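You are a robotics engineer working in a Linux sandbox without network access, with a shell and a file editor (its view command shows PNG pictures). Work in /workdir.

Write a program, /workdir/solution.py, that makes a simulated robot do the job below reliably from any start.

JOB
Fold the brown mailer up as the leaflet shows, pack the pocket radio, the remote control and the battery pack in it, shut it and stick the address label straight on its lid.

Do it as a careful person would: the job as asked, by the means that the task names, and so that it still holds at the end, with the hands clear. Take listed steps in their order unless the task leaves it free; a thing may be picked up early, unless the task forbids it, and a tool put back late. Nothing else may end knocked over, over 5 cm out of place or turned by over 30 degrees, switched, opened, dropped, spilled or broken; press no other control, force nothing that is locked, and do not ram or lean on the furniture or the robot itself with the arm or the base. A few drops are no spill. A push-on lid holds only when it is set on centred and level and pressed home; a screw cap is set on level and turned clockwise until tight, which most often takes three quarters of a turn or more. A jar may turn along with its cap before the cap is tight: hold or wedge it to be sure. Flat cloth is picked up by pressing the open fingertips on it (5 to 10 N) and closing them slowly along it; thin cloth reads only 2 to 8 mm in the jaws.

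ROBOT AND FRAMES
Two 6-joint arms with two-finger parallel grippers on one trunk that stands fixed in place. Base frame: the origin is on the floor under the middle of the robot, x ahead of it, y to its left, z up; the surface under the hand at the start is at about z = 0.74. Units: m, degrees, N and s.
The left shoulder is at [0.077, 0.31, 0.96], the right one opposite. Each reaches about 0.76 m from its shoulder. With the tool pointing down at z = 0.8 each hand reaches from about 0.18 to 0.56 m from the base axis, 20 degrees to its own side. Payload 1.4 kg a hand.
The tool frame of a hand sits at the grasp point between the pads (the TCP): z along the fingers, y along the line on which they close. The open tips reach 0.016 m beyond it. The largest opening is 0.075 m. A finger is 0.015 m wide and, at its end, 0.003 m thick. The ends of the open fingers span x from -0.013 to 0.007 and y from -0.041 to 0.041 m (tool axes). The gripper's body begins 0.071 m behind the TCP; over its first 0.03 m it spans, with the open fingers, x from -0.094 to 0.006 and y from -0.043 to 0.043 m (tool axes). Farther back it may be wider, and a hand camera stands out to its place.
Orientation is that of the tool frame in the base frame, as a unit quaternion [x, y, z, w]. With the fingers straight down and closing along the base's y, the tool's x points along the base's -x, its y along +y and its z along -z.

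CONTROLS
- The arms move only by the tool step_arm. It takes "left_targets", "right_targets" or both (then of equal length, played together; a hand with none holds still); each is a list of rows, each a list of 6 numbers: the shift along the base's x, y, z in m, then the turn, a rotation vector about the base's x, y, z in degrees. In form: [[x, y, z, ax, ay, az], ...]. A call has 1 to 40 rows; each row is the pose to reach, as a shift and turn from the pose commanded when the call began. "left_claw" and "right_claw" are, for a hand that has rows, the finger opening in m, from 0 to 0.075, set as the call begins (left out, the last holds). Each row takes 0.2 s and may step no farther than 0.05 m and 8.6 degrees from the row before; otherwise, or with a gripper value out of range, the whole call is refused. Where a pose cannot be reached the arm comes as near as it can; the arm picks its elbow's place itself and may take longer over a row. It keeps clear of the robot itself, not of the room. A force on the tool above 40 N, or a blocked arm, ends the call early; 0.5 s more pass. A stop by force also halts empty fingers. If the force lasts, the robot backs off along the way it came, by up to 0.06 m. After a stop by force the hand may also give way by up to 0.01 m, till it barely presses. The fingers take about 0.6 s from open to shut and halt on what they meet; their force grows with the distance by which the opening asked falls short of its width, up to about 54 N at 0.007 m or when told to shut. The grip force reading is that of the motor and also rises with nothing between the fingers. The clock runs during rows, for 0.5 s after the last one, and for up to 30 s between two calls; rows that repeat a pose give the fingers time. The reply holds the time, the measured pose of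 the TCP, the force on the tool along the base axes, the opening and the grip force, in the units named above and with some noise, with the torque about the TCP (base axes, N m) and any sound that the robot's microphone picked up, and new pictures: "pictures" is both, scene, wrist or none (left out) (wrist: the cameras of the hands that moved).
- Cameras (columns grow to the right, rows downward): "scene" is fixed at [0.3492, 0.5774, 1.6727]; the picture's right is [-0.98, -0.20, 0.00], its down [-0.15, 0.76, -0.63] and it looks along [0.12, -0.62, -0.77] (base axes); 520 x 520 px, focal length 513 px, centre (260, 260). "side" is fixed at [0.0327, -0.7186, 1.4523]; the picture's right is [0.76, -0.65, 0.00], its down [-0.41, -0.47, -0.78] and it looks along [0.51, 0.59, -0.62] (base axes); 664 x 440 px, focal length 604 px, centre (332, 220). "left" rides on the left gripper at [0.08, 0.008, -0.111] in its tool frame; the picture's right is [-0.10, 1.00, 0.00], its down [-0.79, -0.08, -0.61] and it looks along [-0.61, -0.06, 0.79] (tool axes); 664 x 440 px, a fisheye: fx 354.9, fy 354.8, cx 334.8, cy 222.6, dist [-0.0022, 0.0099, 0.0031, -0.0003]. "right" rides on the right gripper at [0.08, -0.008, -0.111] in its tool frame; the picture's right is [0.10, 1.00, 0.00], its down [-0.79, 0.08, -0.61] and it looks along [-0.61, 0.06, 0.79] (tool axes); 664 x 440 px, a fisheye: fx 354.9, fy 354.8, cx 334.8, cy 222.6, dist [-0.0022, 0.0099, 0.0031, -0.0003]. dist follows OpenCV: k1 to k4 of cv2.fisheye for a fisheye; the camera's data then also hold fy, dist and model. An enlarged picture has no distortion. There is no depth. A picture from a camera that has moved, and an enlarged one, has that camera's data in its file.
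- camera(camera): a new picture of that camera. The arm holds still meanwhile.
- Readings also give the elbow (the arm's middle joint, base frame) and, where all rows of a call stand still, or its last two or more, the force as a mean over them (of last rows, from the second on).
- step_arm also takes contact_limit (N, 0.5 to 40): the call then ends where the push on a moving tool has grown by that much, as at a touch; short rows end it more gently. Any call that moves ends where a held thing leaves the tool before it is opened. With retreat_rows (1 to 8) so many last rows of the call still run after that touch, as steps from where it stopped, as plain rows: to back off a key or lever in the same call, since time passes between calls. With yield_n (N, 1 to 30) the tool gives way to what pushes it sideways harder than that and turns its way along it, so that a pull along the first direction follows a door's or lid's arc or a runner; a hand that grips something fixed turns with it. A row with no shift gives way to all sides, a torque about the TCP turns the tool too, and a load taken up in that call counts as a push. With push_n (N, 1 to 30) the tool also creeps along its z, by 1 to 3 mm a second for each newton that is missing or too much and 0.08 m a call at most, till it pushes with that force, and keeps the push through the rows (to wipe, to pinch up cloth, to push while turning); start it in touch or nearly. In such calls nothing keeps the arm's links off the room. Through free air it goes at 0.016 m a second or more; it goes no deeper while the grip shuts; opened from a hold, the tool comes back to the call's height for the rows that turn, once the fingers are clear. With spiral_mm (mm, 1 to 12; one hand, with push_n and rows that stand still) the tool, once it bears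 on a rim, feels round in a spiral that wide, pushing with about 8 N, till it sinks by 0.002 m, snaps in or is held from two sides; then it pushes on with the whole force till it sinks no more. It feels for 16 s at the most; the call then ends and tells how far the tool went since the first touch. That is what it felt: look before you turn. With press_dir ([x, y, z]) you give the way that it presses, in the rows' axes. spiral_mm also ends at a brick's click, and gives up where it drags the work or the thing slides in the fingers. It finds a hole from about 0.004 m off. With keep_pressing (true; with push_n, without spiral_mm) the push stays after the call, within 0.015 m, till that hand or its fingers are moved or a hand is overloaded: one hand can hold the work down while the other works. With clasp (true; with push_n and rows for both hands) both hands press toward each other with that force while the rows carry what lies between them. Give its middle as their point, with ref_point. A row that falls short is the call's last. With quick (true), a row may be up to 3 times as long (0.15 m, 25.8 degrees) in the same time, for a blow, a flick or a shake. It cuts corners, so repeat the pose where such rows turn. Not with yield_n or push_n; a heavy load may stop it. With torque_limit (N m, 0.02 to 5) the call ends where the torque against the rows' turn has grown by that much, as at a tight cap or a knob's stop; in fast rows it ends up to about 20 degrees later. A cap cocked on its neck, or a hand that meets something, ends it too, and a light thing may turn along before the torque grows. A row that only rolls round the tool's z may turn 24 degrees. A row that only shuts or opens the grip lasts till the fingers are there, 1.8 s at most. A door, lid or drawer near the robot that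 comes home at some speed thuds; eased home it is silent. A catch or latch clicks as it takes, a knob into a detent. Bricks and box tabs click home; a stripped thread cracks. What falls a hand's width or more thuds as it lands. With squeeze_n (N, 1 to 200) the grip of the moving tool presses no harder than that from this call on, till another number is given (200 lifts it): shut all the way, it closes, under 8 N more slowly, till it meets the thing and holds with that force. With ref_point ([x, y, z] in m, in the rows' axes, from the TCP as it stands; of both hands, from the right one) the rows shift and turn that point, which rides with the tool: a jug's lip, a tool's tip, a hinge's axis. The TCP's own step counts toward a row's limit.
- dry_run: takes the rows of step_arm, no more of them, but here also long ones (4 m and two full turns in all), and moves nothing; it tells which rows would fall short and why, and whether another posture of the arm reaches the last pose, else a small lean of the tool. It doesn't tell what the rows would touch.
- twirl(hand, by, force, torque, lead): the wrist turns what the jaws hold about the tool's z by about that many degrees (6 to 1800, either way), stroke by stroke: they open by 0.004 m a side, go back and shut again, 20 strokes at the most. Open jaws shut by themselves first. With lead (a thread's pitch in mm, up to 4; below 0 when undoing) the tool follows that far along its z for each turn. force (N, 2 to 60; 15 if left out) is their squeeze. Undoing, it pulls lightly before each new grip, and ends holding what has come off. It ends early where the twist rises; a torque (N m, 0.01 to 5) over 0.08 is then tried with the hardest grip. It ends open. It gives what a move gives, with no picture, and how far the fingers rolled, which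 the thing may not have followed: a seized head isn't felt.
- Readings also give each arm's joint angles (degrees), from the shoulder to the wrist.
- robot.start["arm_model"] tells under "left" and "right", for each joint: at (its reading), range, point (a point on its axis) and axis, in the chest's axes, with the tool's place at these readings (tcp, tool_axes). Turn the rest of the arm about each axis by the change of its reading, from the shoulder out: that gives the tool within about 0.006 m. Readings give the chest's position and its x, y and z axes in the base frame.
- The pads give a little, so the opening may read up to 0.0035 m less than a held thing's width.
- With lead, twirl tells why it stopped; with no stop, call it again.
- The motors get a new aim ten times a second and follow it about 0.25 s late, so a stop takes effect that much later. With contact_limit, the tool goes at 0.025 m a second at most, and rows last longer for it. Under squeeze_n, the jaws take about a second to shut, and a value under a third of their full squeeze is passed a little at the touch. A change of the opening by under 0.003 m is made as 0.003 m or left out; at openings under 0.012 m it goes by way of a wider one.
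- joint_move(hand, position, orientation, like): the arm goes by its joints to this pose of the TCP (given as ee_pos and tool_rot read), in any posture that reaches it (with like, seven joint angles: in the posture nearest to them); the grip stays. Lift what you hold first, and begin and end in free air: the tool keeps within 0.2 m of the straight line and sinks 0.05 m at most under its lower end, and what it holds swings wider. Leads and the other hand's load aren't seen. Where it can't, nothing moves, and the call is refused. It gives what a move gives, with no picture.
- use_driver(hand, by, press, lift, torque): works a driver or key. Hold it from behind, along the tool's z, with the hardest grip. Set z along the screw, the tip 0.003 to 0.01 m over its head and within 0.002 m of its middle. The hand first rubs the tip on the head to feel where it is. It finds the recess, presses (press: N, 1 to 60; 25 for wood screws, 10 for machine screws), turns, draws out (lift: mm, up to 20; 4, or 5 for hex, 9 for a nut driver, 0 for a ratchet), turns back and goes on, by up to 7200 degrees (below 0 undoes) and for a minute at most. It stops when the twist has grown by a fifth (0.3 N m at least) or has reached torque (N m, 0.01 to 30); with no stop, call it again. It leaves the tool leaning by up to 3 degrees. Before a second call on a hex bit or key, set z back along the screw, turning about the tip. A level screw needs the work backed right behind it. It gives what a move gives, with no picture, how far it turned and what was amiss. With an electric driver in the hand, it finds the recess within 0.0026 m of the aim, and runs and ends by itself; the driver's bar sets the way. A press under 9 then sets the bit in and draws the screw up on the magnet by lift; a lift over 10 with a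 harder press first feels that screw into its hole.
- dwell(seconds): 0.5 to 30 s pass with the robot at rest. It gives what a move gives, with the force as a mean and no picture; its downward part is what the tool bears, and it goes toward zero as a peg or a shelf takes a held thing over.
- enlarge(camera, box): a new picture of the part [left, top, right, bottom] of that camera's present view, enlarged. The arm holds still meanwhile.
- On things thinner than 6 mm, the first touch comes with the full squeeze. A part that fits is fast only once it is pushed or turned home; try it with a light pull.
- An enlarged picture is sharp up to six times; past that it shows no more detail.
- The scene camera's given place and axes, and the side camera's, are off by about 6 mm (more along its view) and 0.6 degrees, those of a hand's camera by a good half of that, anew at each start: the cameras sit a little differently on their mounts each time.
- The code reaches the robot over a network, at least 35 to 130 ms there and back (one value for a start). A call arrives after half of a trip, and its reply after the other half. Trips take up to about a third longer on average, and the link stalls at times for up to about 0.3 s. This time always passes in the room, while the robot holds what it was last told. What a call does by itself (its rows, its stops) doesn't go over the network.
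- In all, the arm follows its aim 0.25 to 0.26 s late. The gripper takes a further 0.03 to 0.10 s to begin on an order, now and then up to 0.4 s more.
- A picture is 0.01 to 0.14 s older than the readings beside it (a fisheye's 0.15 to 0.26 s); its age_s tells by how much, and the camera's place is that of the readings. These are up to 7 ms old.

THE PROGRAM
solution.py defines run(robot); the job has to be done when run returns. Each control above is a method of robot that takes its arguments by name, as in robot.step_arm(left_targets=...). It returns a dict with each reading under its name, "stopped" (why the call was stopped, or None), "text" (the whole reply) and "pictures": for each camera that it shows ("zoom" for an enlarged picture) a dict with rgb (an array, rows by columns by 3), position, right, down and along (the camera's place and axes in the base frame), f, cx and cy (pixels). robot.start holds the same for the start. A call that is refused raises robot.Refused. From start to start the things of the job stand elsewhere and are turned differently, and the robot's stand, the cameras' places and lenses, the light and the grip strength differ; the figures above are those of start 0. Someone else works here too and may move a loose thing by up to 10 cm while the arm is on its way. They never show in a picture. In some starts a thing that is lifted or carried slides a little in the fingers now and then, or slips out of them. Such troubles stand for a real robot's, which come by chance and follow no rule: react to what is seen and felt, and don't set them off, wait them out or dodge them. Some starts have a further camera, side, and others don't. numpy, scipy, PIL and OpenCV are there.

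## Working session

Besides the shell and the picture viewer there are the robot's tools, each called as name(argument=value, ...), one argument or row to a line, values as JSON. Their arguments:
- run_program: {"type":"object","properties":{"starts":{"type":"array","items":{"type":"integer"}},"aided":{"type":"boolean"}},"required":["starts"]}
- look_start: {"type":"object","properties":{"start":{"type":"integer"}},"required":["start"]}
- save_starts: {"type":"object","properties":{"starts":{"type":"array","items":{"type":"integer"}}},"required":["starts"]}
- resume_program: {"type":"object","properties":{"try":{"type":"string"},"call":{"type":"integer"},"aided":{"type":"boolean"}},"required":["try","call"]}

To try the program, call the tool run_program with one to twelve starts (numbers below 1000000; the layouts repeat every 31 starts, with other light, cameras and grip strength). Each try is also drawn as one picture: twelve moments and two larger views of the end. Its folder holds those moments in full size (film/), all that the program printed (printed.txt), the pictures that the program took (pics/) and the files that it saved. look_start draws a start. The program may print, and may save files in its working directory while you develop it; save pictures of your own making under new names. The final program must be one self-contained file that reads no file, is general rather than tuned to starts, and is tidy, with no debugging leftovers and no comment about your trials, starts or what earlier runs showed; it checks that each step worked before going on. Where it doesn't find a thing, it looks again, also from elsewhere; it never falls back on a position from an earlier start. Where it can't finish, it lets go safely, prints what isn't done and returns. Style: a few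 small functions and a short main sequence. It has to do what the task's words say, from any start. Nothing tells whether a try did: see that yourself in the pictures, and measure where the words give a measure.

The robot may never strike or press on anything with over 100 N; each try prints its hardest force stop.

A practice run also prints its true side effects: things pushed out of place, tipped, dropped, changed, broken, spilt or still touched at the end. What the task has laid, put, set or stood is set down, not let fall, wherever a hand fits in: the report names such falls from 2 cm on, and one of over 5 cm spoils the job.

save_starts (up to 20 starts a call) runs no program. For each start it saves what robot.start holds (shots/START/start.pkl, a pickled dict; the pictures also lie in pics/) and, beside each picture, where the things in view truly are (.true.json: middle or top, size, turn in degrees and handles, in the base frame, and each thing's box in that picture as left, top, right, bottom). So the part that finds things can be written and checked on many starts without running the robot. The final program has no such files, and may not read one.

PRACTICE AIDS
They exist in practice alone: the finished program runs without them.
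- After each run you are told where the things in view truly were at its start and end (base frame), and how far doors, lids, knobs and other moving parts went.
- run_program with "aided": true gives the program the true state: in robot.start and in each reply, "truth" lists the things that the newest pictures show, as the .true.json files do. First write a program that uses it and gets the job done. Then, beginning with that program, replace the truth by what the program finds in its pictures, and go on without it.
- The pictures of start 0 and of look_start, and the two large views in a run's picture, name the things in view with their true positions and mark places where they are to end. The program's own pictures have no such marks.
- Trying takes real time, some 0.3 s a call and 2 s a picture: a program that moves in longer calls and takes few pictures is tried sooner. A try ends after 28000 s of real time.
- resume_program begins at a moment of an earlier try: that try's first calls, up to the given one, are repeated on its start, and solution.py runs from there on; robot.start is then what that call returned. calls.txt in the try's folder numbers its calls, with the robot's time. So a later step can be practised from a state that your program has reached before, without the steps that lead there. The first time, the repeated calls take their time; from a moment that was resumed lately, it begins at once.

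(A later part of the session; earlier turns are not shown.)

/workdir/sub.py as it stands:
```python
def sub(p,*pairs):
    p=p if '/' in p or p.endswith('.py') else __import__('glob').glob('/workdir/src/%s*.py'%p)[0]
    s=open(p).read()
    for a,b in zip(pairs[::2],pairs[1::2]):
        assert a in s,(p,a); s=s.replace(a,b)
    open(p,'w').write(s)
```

run_program(
  starts=[10,13,15,16,21,22],
  aided=true,
)

```text
start 10: the program ran to its end; ended at 866 s after 497 calls; force stops 0; side effects: none; picture: runs/138_start10/film.png
truly, at the start (base frame, m): brown mailer middle [0.421, -0.069, 0.741], turned -112.0 degrees; pocket radio middle [0.367, 0.249, 0.748], turned -88.0 degrees; brown mailer inside top [0.424, -0.071, 0.743], turned -112.0 degrees; remote control middle [0.514, 0.334, 0.748], turned -117.0 degrees; battery pack middle [0.559, 0.215, 0.748], turned -98.0 degrees; address label middle [0.522, -0.373, 0.815], turned -107.0 degrees; brown mailer left front ear middle [0.384, 0.073, 0.741], turned to -0.0 degrees (shut 90.0, open 0.0); brown mailer left inner wall middle [0.497, 0.123, 0.741], turned to 0.0 degrees (shut 90.0, open 0.0); brown mailer right inner wall middle [0.344, -0.261, 0.741], turned to 0.0 degrees (shut 90.0, open 0.0); brown mailer left wall top middle [0.483, 0.089, 0.741], turned to 0.0 degrees (shut 90.0, open 0.0); brown mailer left outer wall middle [0.47, 0.054, 0.741], turned to -0.0 degrees (shut 90.0, open 0.0); brown mailer right wall top middle [0.358, -0.227, 0.741], turned to 0.0 degrees (shut 90.0, open 0.0); brown mailer front wall middle [0.339, -0.037, 0.741], turned to 0.0 degrees (shut 90.0, open 0.0); label feeder middle [0.558, -0.384, 0.777], turned -107.0 degrees; brown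 mailer right outer wall middle [0.372, -0.192, 0.741], turned to -0.0 degrees (shut 90.0, open 0.0); brown mailer right front ear middle [0.296, -0.148, 0.741], turned to -0.0 degrees (shut 90.0, open 0.0)
truly, at the end (base frame, m): address label middle [0.436, -0.021, 0.809], turned -71.0 degrees; brown mailer left wall top middle [0.399, 0.089, 0.81], turned to 85.3 degrees (shut 90.0, open 0.0); brown mailer right wall top middle [0.459, -0.092, 0.81], turned to 84.9 degrees (shut 90.0, open 0.0); brown mailer left outer wall middle [0.398, 0.092, 0.776], turned to 89.6 degrees (shut 90.0, open 0.0); brown mailer left lid wing middle [0.403, 0.082, 0.782], turned to 89.1 degrees (shut 90.0, open 0.0); brown mailer left inner wall middle [0.4, 0.085, 0.777], turned to 94.1 degrees (shut 90.0, open 0.0); brown mailer right outer wall middle [0.461, -0.095, 0.776], turned to 89.6 degrees (shut 90.0, open 0.0); brown mailer right lid wing middle [0.459, -0.084, 0.782], turned to 89.1 degrees (shut 90.0, open 0.0); brown mailer right inner wall middle [0.458, -0.088, 0.777], turned to 94.4 degrees (shut 90.0, open 0.0); brown mailer lid middle [0.429, -0.001, 0.807], turned to 91.5 degrees (shut 90.0, open 0.0); brown mailer front wall middle [0.378, -0.019, 0.775], turned to 89.3 degrees (shut 90.0, open 0.0); brown mailer tuck flap middle [0.38, -0.018, 0.774], turned to 88.2 degrees (shut 90.0, open 0.0); brown mailer back wall middle [0.48, 0.016, 0.776], turned to 91.1 degrees (shut 90.0, open 0.0); label feeder middle [0.558, -0.384, 0.777], turned -107.0 degrees
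truly, parts that move: brown mailer left front ear turns from 90 (shut) to 0 (open) degrees: -0 at the start, -78 to 165.5 on the way, 89.5 at the end; brown mailer left inner wall turns from 90 (shut) to 0 (open) degrees: 0 at the start, -0.2 to 110.8 on the way, 94.1 at the end; brown mailer right inner wall turns from 90 (shut) to 0 (open) degrees: 0 at the start, -0.2 to 107.9 on the way, 94.4 at the end; brown mailer left wall top turns from 90 (shut) to 0 (open) degrees: 0 at the start, -0.3 to 98.9 on the way, 85.3 at the end; brown mailer left outer wall turns from 90 (shut) to 0 (open) degrees: -0 at the start, -0 to 90.4 on the way, 89.6 at the end; brown mailer right wall top turns from 90 (shut) to 0 (open) degrees: 0 at the start, -0.2 to 99.5 on the way, 84.9 at the end; brown mailer front wall turns from 90 (shut) to 0 (open) degrees: 0 at the start, -1.2 to 161.2 on the way, 89.3 at the end; brown mailer right outer wall turns from 90 (shut) to 0 (open) degrees: -0 at the start, -0 to 90.4 on the way, 89.6 at the end
all done 493 calls

start 13: the program ran to its end; ended at 868 s after 507 calls; force stops 0; side effects: none; picture: runs/138_start13/film.png
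truly, at the start (base frame, m): brown mailer middle [0.459, -0.084, 0.741], turned -93.0 degrees; pocket radio middle [0.377, 0.274, 0.748], turned -111.0 degrees; brown mailer inside top [0.462, -0.085, 0.743], turned -93.0 degrees; remote control middle [0.483, 0.279, 0.748], turned -72.0 degrees; battery pack middle [0.561, 0.243, 0.748], turned -101.0 degrees; address label middle [0.548, -0.413, 0.815], turned -102.0 degrees; brown mailer right inner wall middle [0.446, -0.291, 0.741], turned to 0.0 degrees (shut 90.0, open 0.0); brown mailer right wall top middle [0.449, -0.254, 0.741], turned to 0.0 degrees (shut 90.0, open 0.0); brown mailer right front ear middle [0.365, -0.198, 0.741], turned to -0.0 degrees (shut 90.0, open 0.0); brown mailer right outer wall middle [0.451, -0.217, 0.741], turned to -0.0 degrees (shut 90.0, open 0.0); label feeder middle [0.584, -0.421, 0.777], turned -102.0 degrees; duster middle [0.545, -0.622, 0.761], its own corners [[0.621, -0.57, 0.741], [0.626, -0.648, 0.741], [0.47, -0.657, 0.741], [0.574, -0.58, 0.768]], 23% lying open; brown mailer right back ear middle [0.538, -0.208, 0.741], turned to 0.0 degrees (shut 90.0, open 0.0); teal shorts middle [0.639, 0.559, 0.776], its own corners (two of the hem, then the upper outer ends) [[0.589, 0.572, 0.741], [0.594, 0.454, 0.741], [0.705, 0.441, 0.744], [0.727, 0.59, 0.742]], the middle of its top edge [0.659, 0.484, 0.741], 18% lying open
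truly, at the end (base frame, m): address label middle [0.442, -0.015, 0.809], turned -71.0 degrees; brown mailer left wall top middle [0.405, 0.09, 0.81], turned to 83.9 degrees (shut 90.0, open 0.0); brown mailer right wall top middle [0.469, -0.089, 0.81], turned to 84.6 degrees (shut 90.0, open 0.0); brown mailer right front ear middle [0.44, -0.099, 0.774], turned to 89.5 degrees (shut 90.0, open 0.0); brown mailer left outer wall middle [0.404, 0.093, 0.776], turned to 89.6 degrees (shut 90.0, open 0.0); brown mailer left lid wing middle [0.41, 0.083, 0.782], turned to 89.1 degrees (shut 90.0, open 0.0); brown mailer left inner wall middle [0.407, 0.087, 0.777], turned to 95.4 degrees (shut 90.0, open 0.0); brown mailer right outer wall middle [0.47, -0.093, 0.776], turned to 89.6 degrees (shut 90.0, open 0.0); brown mailer right lid wing middle [0.468, -0.081, 0.782], turned to 89.1 degrees (shut 90.0, open 0.0); brown mailer right inner wall middle [0.468, -0.086, 0.777], turned to 94.8 degrees (shut 90.0, open 0.0); brown mailer lid middle [0.437, 0.0, 0.807], turned to 91.4 degrees (shut 90.0, open 0.0); brown mailer front wall middle [0.386, -0.018, 0.775], turned to 89.3 degrees (shut 90.0, open 0.0); brown mailer tuck flap middle [0.389, -0.017, 0.774], turned to 88.2 degrees (shut 90.0, open 0.0); label feeder middle [0.585, -0.421, 0.777], turned -102.0 degrees
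truly, parts that move: brown mailer right inner wall turns from 90 (shut) to 0 (open) degrees: 0 at the start, -0.2 to 110.8 on the way, 94.8 at the end; brown mailer right wall top turns from 90 (shut) to 0 (open) degrees: 0 at the start, -0.2 to 99.4 on the way, 84.6 at the end; brown mailer right front ear turns from 90 (shut) to 0 (open) degrees: -0 at the start, -72 to 163.8 on the way, 89.5 at the end; brown mailer right outer wall turns from 90 (shut) to 0 (open) degrees: -0 at the start, -0 to 90.4 on the way, 89.6 at the end; brown mailer right back ear turns from 90 (shut) to 0 (open) degrees: 0 at the start, 0 to 147.9 on the way, 89.5 at the end; brown mailer left front ear turns from 90 (shut) to 0 (open) degrees: -0 at the start, -77.3 to 165.2 on the way, 89.5 at the end; brown mailer front wall turns from 90 (shut) to 0 (open) degrees: 0 at the start, -1.7 to 160.9 on the way, 89.3 at the end; brown mailer left wall top turns from 90 (shut) to 0 (open) degrees: 0 at the start, -0.4 to 99.2 on the way, 83.9 at the end
all done 503 calls

start 15: the program ran to its end; ended at 891 s after 508 calls; force stops 0; side effects: none; picture: runs/138_start15/film.png
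truly, at the start (base frame, m): brown mailer middle [0.368, -0.13, 0.741], turned -109.0 degrees; pocket radio middle [0.334, 0.198, 0.748], turned -84.0 degrees; brown mailer inside top [0.372, -0.131, 0.743], turned -109.0 degrees; remote control middle [0.427, 0.25, 0.748], turned -108.0 degrees; battery pack middle [0.528, 0.233, 0.748], turned -71.0 degrees; address label middle [0.479, -0.481, 0.815], turned -86.0 degrees; brown mailer front wall middle [0.286, -0.101, 0.741], turned to 0.0 degrees (shut 90.0, open 0.0); brown mailer right front ear middle [0.247, -0.213, 0.741], turned to -0.0 degrees (shut 90.0, open 0.0); brown mailer right outer wall middle [0.324, -0.255, 0.741], turned to -0.0 degrees (shut 90.0, open 0.0); brown mailer back wall middle [0.452, -0.159, 0.741], turned to -0.0 degrees (shut 90.0, open 0.0); brown mailer right wall top middle [0.312, -0.29, 0.741], turned to 0.0 degrees (shut 90.0, open 0.0); brown mailer left front ear middle [0.326, 0.011, 0.741], turned to -0.0 degrees (shut 90.0, open 0.0); brown mailer right back ear middle [0.411, -0.271, 0.741], turned to 0.0 degrees (shut 90.0, open 0.0); brown mailer left outer wall middle [0.412, -0.005, 0.741], turned to -0.0 degrees (shut 90.0, open 0.0); brown mailer right inner wall middle [0.3, -0.325, 0.741], turned to 0.0 degrees (shut 90.0, open 0.0); brown mailer left back ear middle [0.489, -0.046, 0.741], turned to 0.0 degrees (shut 90.0, open 0.0)
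truly, at the end (base frame, m): address label middle [0.431, -0.013, 0.809], turned -61.0 degrees; brown mailer left wall top middle [0.376, 0.085, 0.81], turned to 85.3 degrees (shut 90.0, open 0.0); brown mailer right wall top middle [0.471, -0.081, 0.81], turned to 87.7 degrees (shut 90.0, open 0.0); brown mailer right front ear middle [0.444, -0.096, 0.774], turned to 89.5 degrees (shut 90.0, open 0.0); brown mailer left outer wall middle [0.374, 0.088, 0.776], turned to 89.6 degrees (shut 90.0, open 0.0); brown mailer left lid wing middle [0.381, 0.079, 0.782], turned to 89.1 degrees (shut 90.0, open 0.0); brown mailer left inner wall middle [0.378, 0.081, 0.777], turned to 94.0 degrees (shut 90.0, open 0.0); brown mailer right outer wall middle [0.472, -0.083, 0.776], turned to 89.6 degrees (shut 90.0, open 0.0); brown mailer right lid wing middle [0.468, -0.073, 0.782], turned to 89.1 degrees (shut 90.0, open 0.0); brown mailer right inner wall middle [0.469, -0.077, 0.776], turned to 91.7 degrees (shut 90.0, open 0.0); brown mailer front wall middle [0.376, -0.025, 0.775], turned to 89.3 degrees (shut 90.0, open 0.0); brown mailer tuck flap middle [0.379, -0.023, 0.774], turned to 88.1 degrees (shut 90.0, open 0.0); brown mailer lid middle [0.424, 0.002, 0.807], turned to 91.5 degrees (shut 90.0, open 0.0); brown mailer back wall middle [0.47, 0.029, 0.776], turned to 91.1 degrees (shut 90.0, open 0.0); label feeder middle [0.517, -0.479, 0.777], turned -86.0 degrees; teal shorts middle [0.589, 0.509, 0.776], its own corners (two of the hem, then the upper outer ends) [[0.539, 0.521, 0.741], [0.545, 0.403, 0.741], [0.655, 0.391, 0.744], [0.677, 0.54, 0.742]], the middle of its top edge [0.609, 0.433, 0.741], 18% lying open
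truly, parts that move: brown mailer front wall turns from 90 (shut) to 0 (open) degrees: 0 at the start, -0.7 to 161.5 on the way, 89.3 at the end; brown mailer right front ear turns from 90 (shut) to 0 (open) degrees: -0 at the start, -75.2 to 164.9 on the way, 89.5 at the end; brown mailer right outer wall turns from 90 (shut) to 0 (open) degrees: -0 at the start, -0 to 90.4 on the way, 89.6 at the end; brown mailer back wall turns from 90 (shut) to 0 (open) degrees: -0 at the start, -0.5 to 108.9 on the way, 91.1 at the end; brown mailer right wall top turns from 90 (shut) to 0 (open) degrees: 0 at the start, -0.2 to 99.3 on the way, 87.7 at the end; brown mailer left front ear turns from 90 (shut) to 0 (open) degrees: -0 at the start, -78.8 to 165.5 on the way, 89.5 at the end; brown mailer right back ear turns from 90 (shut) to 0 (open) degrees: 0 at the start, 0 to 144.5 on the way, 89.5 at the end; brown mailer left outer wall turns from 90 (shut) to 0 (open) degrees: -0 at the start, -0 to 90.4 on the way, 89.6 at the end
all done 504 calls

start 16: the program ran to its end; ended at 896 s after 508 calls; force stops 0; side effects: none; picture: runs/138_start16/film.png
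truly, at the start (base frame, m): brown mailer middle [0.378, -0.042, 0.741], turned -68.0 degrees; pocket radio middle [0.282, 0.334, 0.748], turned -78.0 degrees; brown mailer inside top [0.382, -0.041, 0.743], turned -68.0 degrees; remote control middle [0.401, 0.322, 0.748], turned -119.0 degrees; battery pack middle [0.492, 0.337, 0.748], turned -84.0 degrees; address label middle [0.406, -0.369, 0.815], turned -66.0 degrees; brown mailer front wall middle [0.297, -0.076, 0.741], turned to 0.0 degrees (shut 90.0, open 0.0); brown mailer left inner wall middle [0.299, 0.149, 0.741], turned to 0.0 degrees (shut 90.0, open 0.0); brown mailer left front ear middle [0.253, 0.034, 0.741], turned to -0.0 degrees (shut 90.0, open 0.0); brown mailer left wall top middle [0.313, 0.115, 0.741], turned to 0.0 degrees (shut 90.0, open 0.0); brown mailer right front ear middle [0.344, -0.185, 0.741], turned to -0.0 degrees (shut 90.0, open 0.0); brown mailer left outer wall middle [0.328, 0.08, 0.741], turned to -0.0 degrees (shut 90.0, open 0.0); brown mailer left back ear middle [0.413, 0.1, 0.741], turned to 0.0 degrees (shut 90.0, open 0.0); brown mailer right outer wall middle [0.429, -0.165, 0.741], turned to -0.0 degrees (shut 90.0, open 0.0); brown mailer back wall middle [0.46, -0.009, 0.741], turned to -0.0 degrees (shut 90.0, open 0.0); brown mailer left lid wing middle [0.496, 0.128, 0.741], turned to 0.0 degrees (shut 90.0, open 0.0)
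truly, at the end (base frame, m): address label middle [0.436, -0.023, 0.809], turned -61.0 degrees; brown mailer left wall top middle [0.381, 0.077, 0.81], turned to 85.2 degrees (shut 90.0, open 0.0); brown mailer right wall top middle [0.474, -0.089, 0.81], turned to 85.7 degrees (shut 90.0, open 0.0); brown mailer right front ear middle [0.447, -0.104, 0.774], turned to 89.5 degrees (shut 90.0, open 0.0); brown mailer left outer wall middle [0.379, 0.08, 0.776], turned to 89.6 degrees (shut 90.0, open 0.0); brown mailer left lid wing middle [0.386, 0.071, 0.782], turned to 89.1 degrees (shut 90.0, open 0.0); brown mailer left inner wall middle [0.383, 0.074, 0.777], turned to 94.1 degrees (shut 90.0, open 0.0); brown mailer right outer wall middle [0.475, -0.092, 0.776], turned to 89.6 degrees (shut 90.0, open 0.0); brown mailer right lid wing middle [0.471, -0.081, 0.782], turned to 89.1 degrees (shut 90.0, open 0.0); brown mailer right inner wall middle [0.472, -0.086, 0.777], turned to 93.7 degrees (shut 90.0, open 0.0); label feeder middle [0.44, -0.354, 0.777], turned -66.0 degrees; brown mailer front wall middle [0.38, -0.032, 0.775], turned to 89.3 degrees (shut 90.0, open 0.0); brown mailer tuck flap middle [0.382, -0.031, 0.774], turned to 88.2 degrees (shut 90.0, open 0.0); brown mailer lid middle [0.427, -0.006, 0.807], turned to 91.4 degrees (shut 90.0, open 0.0); brown mailer back wall middle [0.474, 0.02, 0.776], turned to 91.1 degrees (shut 90.0, open 0.0); duster middle [0.445, -0.572, 0.761], its own corners [[0.521, -0.52, 0.741], [0.525, -0.598, 0.741], [0.369, -0.607, 0.741], [0.474, -0.53, 0.768]], 23% lying open
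truly, parts that move: brown mailer front wall turns from 90 (shut) to 0 (open) degrees: 0 at the start, -0.5 to 160.4 on the way, 89.3 at the end; brown mailer left inner wall turns from 90 (shut) to 0 (open) degrees: 0 at the start, -0.1 to 111 on the way, 94.1 at the end; brown mailer left front ear turns from 90 (shut) to 0 (open) degrees: -0 at the start, -75.5 to 165.1 on the way, 89.5 at the end; brown mailer left wall top turns from 90 (shut) to 0 (open) degrees: 0 at the start, -0.1 to 98.8 on the way, 85.2 at the end; brown mailer right front ear turns from 90 (shut) to 0 (open) degrees: -0 at the start, -69.2 to 164.6 on the way, 89.5 at the end; brown mailer left outer wall turns from 90 (shut) to 0 (open) degrees: -0 at the start, -0 to 90.4 on the way, 89.6 at the end; brown mailer left back ear turns from 90 (shut) to 0 (open) degrees: 0 at the start, 0 to 146.3 on the way, 89.5 at the end; brown mailer right outer wall turns from 90 (shut) to 0 (open) degrees: -0 at the start, -5.3 to 90.4 on the way, 89.6 at the end
pack: the pocket radio is not where it was
all done 504 calls

start 21: the program ran to its end; ended at 883 s after 500 calls; force stops 0; side effects: none; picture: runs/138_start21/film.png
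truly, at the start (base frame, m): brown mailer middle [0.374, -0.118, 0.741], turned -71.0 degrees; pocket radio middle [0.354, 0.218, 0.748], turned -90.0 degrees; brown mailer inside top [0.378, -0.116, 0.743], turned -71.0 degrees; remote control middle [0.426, 0.28, 0.748], turned -96.0 degrees; battery pack middle [0.515, 0.176, 0.748], turned -67.0 degrees; address label middle [0.429, -0.439, 0.815], turned -69.0 degrees; brown mailer right outer wall middle [0.418, -0.243, 0.741], turned to -0.0 degrees (shut 90.0, open 0.0); brown mailer right front ear middle [0.331, -0.258, 0.741], turned to -0.0 degrees (shut 90.0, open 0.0); brown mailer right wall top middle [0.43, -0.278, 0.741], turned to 0.0 degrees (shut 90.0, open 0.0); brown mailer front wall middle [0.291, -0.147, 0.741], turned to 0.0 degrees (shut 90.0, open 0.0); brown mailer right inner wall middle [0.442, -0.313, 0.741], turned to 0.0 degrees (shut 90.0, open 0.0); brown mailer right back ear middle [0.495, -0.201, 0.741], turned to 0.0 degrees (shut 90.0, open 0.0); brown mailer back wall middle [0.457, -0.089, 0.741], turned to -0.0 degrees (shut 90.0, open 0.0); label feeder middle [0.464, -0.426, 0.777], turned -69.0 degrees; brown mailer right lid wing middle [0.575, -0.166, 0.741], turned to 0.0 degrees (shut 90.0, open 0.0); brown mailer left front ear middle [0.253, -0.034, 0.741], turned to -0.0 degrees (shut 90.0, open 0.0)
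truly, at the end (base frame, m): address label middle [0.436, -0.013, 0.809], turned -71.0 degrees; brown mailer left wall top middle [0.398, 0.094, 0.81], turned to 85.1 degrees (shut 90.0, open 0.0); brown mailer right wall top middle [0.462, -0.085, 0.81], turned to 86.2 degrees (shut 90.0, open 0.0); brown mailer left outer wall middle [0.397, 0.097, 0.776], turned to 89.6 degrees (shut 90.0, open 0.0); brown mailer left lid wing middle [0.402, 0.087, 0.782], turned to 89.1 degrees (shut 90.0, open 0.0); brown mailer left inner wall middle [0.399, 0.091, 0.777], turned to 94.2 degrees (shut 90.0, open 0.0); brown mailer right outer wall middle [0.463, -0.089, 0.776], turned to 89.6 degrees (shut 90.0, open 0.0); brown mailer right lid wing middle [0.461, -0.077, 0.782], turned to 89.1 degrees (shut 90.0, open 0.0); brown mailer right inner wall middle [0.46, -0.082, 0.777], turned to 93.2 degrees (shut 90.0, open 0.0); brown mailer lid middle [0.43, 0.004, 0.807], turned to 91.4 degrees (shut 90.0, open 0.0); brown mailer front wall middle [0.379, -0.014, 0.775], turned to 89.3 degrees (shut 90.0, open 0.0); brown mailer tuck flap middle [0.381, -0.013, 0.774], turned to 88.2 degrees (shut 90.0, open 0.0); brown mailer back wall middle [0.48, 0.022, 0.776], turned to 91.1 degrees (shut 90.0, open 0.0); label feeder middle [0.464, -0.426, 0.777], turned -69.0 degrees; teal shorts middle [0.589, 0.509, 0.776], its own corners (two of the hem, then the upper outer ends) [[0.539, 0.521, 0.741], [0.545, 0.403, 0.741], [0.655, 0.391, 0.744], [0.677, 0.54, 0.742]], the middle of its top edge [0.609, 0.433, 0.741], 18% lying open; mailer leaflet middle [0.827, -0.081, 0.873], turned -88.0 degrees
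truly, parts that move: brown mailer right outer wall turns from 90 (shut) to 0 (open) degrees: -0 at the start, -0 to 90.4 on the way, 89.6 at the end; brown mailer right front ear turns from 90 (shut) to 0 (open) degrees: -0 at the start, -71.6 to 164.7 on the way, 89.5 at the end; brown mailer right wall top turns from 90 (shut) to 0 (open) degrees: 0 at the start, -0.3 to 99.2 on the way, 86.2 at the end; brown mailer front wall turns from 90 (shut) to 0 (open) degrees: 0 at the start, -2.1 to 161.2 on the way, 89.3 at the end; brown mailer right inner wall turns from 90 (shut) to 0 (open) degrees: 0 at the start, -0.2 to 110.6 on the way, 93.2 at the end; brown mailer right back ear turns from 90 (shut) to 0 (open) degrees: 0 at the start, 0 to 146.2 on the way, 89.5 at the end; brown mailer back wall turns from 90 (shut) to 0 (open) degrees: -0 at the start, -0.2 to 109.8 on the way, 91.1 at the end; brown mailer right lid wing turns from 90 (shut) to 0 (open) degrees: 0 at the start, 0 to 101.3 on the way, 89.1 at the end
all done 496 calls

start 22: the program ran to its end; ended at 873 s after 500 calls; force stops 0; side effects: none; picture: runs/138_start22/film.png
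truly, at the start (base frame, m): brown mailer middle [0.308, -0.044, 0.741], turned -83.0 degrees; pocket radio middle [0.282, 0.286, 0.748], turned -60.0 degrees; brown mailer inside top [0.312, -0.043, 0.743], turned -83.0 degrees; remote control middle [0.394, 0.275, 0.748], turned -70.0 degrees; battery pack middle [0.492, 0.228, 0.748], turned -122.0 degrees; address label middle [0.442, -0.397, 0.815], turned -57.0 degrees; brown mailer right outer wall middle [0.323, -0.175, 0.741], turned to -0.0 degrees (shut 90.0, open 0.0); brown mailer right wall top middle [0.328, -0.212, 0.741], turned to 0.0 degrees (shut 90.0, open 0.0); brown mailer right front ear middle [0.236, -0.172, 0.741], turned to -0.0 degrees (shut 90.0, open 0.0); brown mailer right back ear middle [0.408, -0.152, 0.741], turned to 0.0 degrees (shut 90.0, open 0.0); brown mailer front wall middle [0.221, -0.054, 0.741], turned to -0.0 degrees (shut 90.0, open 0.0); brown mailer back wall middle [0.395, -0.033, 0.741], turned to -0.0 degrees (shut 90.0, open 0.0); brown mailer right inner wall middle [0.332, -0.249, 0.741], turned to 0.0 degrees (shut 90.0, open 0.0); brown mailer right lid wing middle [0.494, -0.135, 0.741], turned to 0.0 degrees (shut 90.0, open 0.0); brown mailer left inner wall middle [0.284, 0.161, 0.741], turned to 0.0 degrees (shut 90.0, open 0.0); brown mailer left wall top middle [0.288, 0.125, 0.741], turned to 0.0 degrees (shut 90.0, open 0.0)
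truly, at the end (base frame, m): address label middle [0.434, -0.009, 0.809], turned -61.0 degrees; brown mailer left wall top middle [0.379, 0.09, 0.81], turned to 84.1 degrees (shut 90.0, open 0.0); brown mailer right wall top middle [0.475, -0.075, 0.81], turned to 84.5 degrees (shut 90.0, open 0.0); brown mailer left outer wall middle [0.377, 0.093, 0.776], turned to 89.6 degrees (shut 90.0, open 0.0); brown mailer right front ear middle [0.448, -0.09, 0.774], turned to 89.5 degrees (shut 90.0, open 0.0); brown mailer left lid wing middle [0.384, 0.084, 0.782], turned to 89.1 degrees (shut 90.0, open 0.0); brown mailer left inner wall middle [0.381, 0.086, 0.777], turned to 95.3 degrees (shut 90.0, open 0.0); brown mailer right outer wall middle [0.476, -0.078, 0.776], turned to 89.6 degrees (shut 90.0, open 0.0); brown mailer right lid wing middle [0.472, -0.067, 0.782], turned to 89.1 degrees (shut 90.0, open 0.0); brown mailer right inner wall middle [0.473, -0.072, 0.777], turned to 94.9 degrees (shut 90.0, open 0.0); brown mailer front wall middle [0.38, -0.02, 0.775], turned to 89.3 degrees (shut 90.0, open 0.0); brown mailer tuck flap middle [0.382, -0.018, 0.774], turned to 88.1 degrees (shut 90.0, open 0.0); brown mailer lid middle [0.427, 0.008, 0.807], turned to 91.5 degrees (shut 90.0, open 0.0); label feeder middle [0.474, -0.377, 0.777], turned -57.0 degrees; brown mailer back wall middle [0.473, 0.034, 0.776], turned to 91.0 degrees (shut 90.0, open 0.0); mailer leaflet middle [0.772, -0.086, 0.873], turned -91.0 degrees
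truly, parts that move: brown mailer right outer wall turns from 90 (shut) to 0 (open) degrees: -0 at the start, -0 to 90.4 on the way, 89.6 at the end; brown mailer right wall top turns from 90 (shut) to 0 (open) degrees: 0 at the start, 0 to 99.4 on the way, 84.5 at the end; brown mailer right front ear turns from 90 (shut) to 0 (open) degrees: -0 at the start, -70.9 to 163.9 on the way, 89.5 at the end; brown mailer right back ear turns from 90 (shut) to 0 (open) degrees: 0 at the start, 0 to 145.5 on the way, 89.5 at the end; brown mailer front wall turns from 90 (shut) to 0 (open) degrees: -0 at the start, -2.7 to 160.8 on the way, 89.3 at the end; brown mailer back wall turns from 90 (shut) to 0 (open) degrees: -0 at the start, -0.2 to 110.5 on the way, 91 at the end; brown mailer right inner wall turns from 90 (shut) to 0 (open) degrees: 0 at the start, -0.1 to 107.8 on the way, 94.9 at the end; brown mailer right lid wing turns from 90 (shut) to 0 (open) degrees: 0 at the start, 0 to 100.9 on the way, 89.1 at the end
all done 496 calls
```

```bash
cd /workdir; ./sm 138 | sed 's/ [A-Za-z]*=[-0-9]*//g; s/PRINT//' | grep -v "all done"; for n in 10 13 15 16 21 22; do grep -h "overbend_front" runs/138_start$n/log.txt | grep " R\[" | sed -n 2,8p | sed -E 's/.*R\[[^]]*\]>(\[[^]]*\]) o[0-9.]* f\[[^]]*\] (s[0-9]*).*/\1\2/' | tr '\n' ' '; grep -h "LOOK.*overbend" runs/138_start$n/log.txt | sed 's/.*s \[/[/; s/err.*fr=/fr=/; s/ ba=.*//'; done
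```

```text
== 138_start10 marks: 1:30 2:128 3:163 4:198 5:251 6:291 7:382 8:440 9:482 10:493 .4
#489 END [429. -1. -71.] adla[21. 0. 69.]+0 pora[-5. 7. 11.]-1 reco[ 4. 9. 27.]+0 bapa[-3. 9. 42.]-4
== 138_start13 marks: 1:38 2:136 3:171 4:206 5:259 6:301 7:392 8:450 9:492 10:503 .3
#499 END [437. 0. -71.] adla[16. -0. 69.]+0
== 138_start15 marks: 1:38 2:136 3:171 4:206 5:259 6:301 7:393 8:451 9:493 10:504 .6
#500 END [423. 2. -60.] adla[17. -1. 69.]-1 pora[ 4. 6. 11.]+1 reco[-1. 6. 27.]+0
== 138_start16 marks: 1:36 2:122 3:157 4:192 5:245 6:287 7:393 8:451 9:493 10:504 .8
#298  pack: the pocket radio is not where it was
#500 END [427. -6. -61.] adla[19. -0. 69.]+0
== 138_start21 marks: 1:30 2:128 3:163 4:198 5:251 6:293 7:385 8:443 9:485 10:496 .4
#492 END [430. 4. -71.] adla[18. 0. 69.]+0 pora[-0. 5. 11.]+1 reco[-2. 8. 27.]+0 bapa[ 1. 9. 42.]+1
== 138_start22 marks: 1:32 2:130 3:165 4:200 5:253 6:293 7:385 8:443 9:485 10:496 .8
#492 END [427. 7. -60.] adla[17. -2. 69.]-1 pora[-3. 6. 11.]+0 reco[-3. 9. 27.]+0 bapa[ 5. 9. 42.]+89
[67  6 27]s24 [68  9 19]s22 [68  9 18]s26 [68  8 17]s30 [69  4 12]s32 [69  4 11]s36 [69  4 11]s35 [383.7 -81.9 -92.6] > [387.  -86.7 -89.7] fr=87>93(?)~1
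[66  5 26]s23 [66  8 18]s19 [66  8 17]s25 [67  8 15]s28 [67  5 12]s30 [68  3 10]s32 [68  3 10]s30 [385.4 -74.5 -92.4] > [389.6 -78.6 -89.5] fr=87>99(?)~1
[64  9 27]s23 [64 12 19]s19 [65 12 17]s24 [65 11 16]s28 [66  9 13]s30 [66  8 11]s31 [66  8 11]s31 [ 382.7 -122.5  -92.6] > [ 386.1 -127.5  -89.7] fr=87>98(?)~1
[68  2 25]s24 [68  5 18]s22 [68  5 16]s29 [68  3 13]s31 [70  0 10]s34 [70  0 10]s33 [ 64 -56  51]s4 [386.1 -32.  -92.5] > [388.1 -35.2 -91. ] fr=87>93(?)~1
[69  9 28]s24 [69 13 20]s22 [69 13 19]s27 [70 13 18]s30 [71 10 14]s31 [71  9 13]s34 [71  9 13]s34 [ 381.5 -102.6  -92.3] > [ 383.8 -107.8  -90. ] fr=87>93(?)~1
[68  4 25]s23 [68  6 19]s20 [69  7 16]s25 [69  7 15]s28 [70  4 11]s31 [71  3  9]s32 [71  3  9]s34 [383.5 -80.  -92.4] > [386.1 -85.6 -89.5] fr=87>93(?)~1
```

```bash
cd /workdir && cat > e.py <<'EOF'
from sub import sub
sub('p5','''        if arm.strain < 32:''','''        if arm.strain < 29:''','80 < job.fold["front"] < 100','80 < job.fold["front"] < 108')
EOF
python3 e.py; ./b all; cat sm
```

```text
2012 solution.py
#!/bin/bash
# ./sm RUN : troubles, marks and end state of every start of a run
for d in /workdir/runs/$1_*; do echo "== $(basename $d) marks: $(grep MARK $d/log.txt | awk '{printf "%s:%s ",$2,$4}') t=$(grep MARK $d/log.txt | tail -1 | awk '{print $6}')"; awk '/^  #/{n=$1} /^PRINT|^END|Traceback|Error/{print n,$0}' $d/log.txt | sed 's/  */ /g' | cut -c1-220; done
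```

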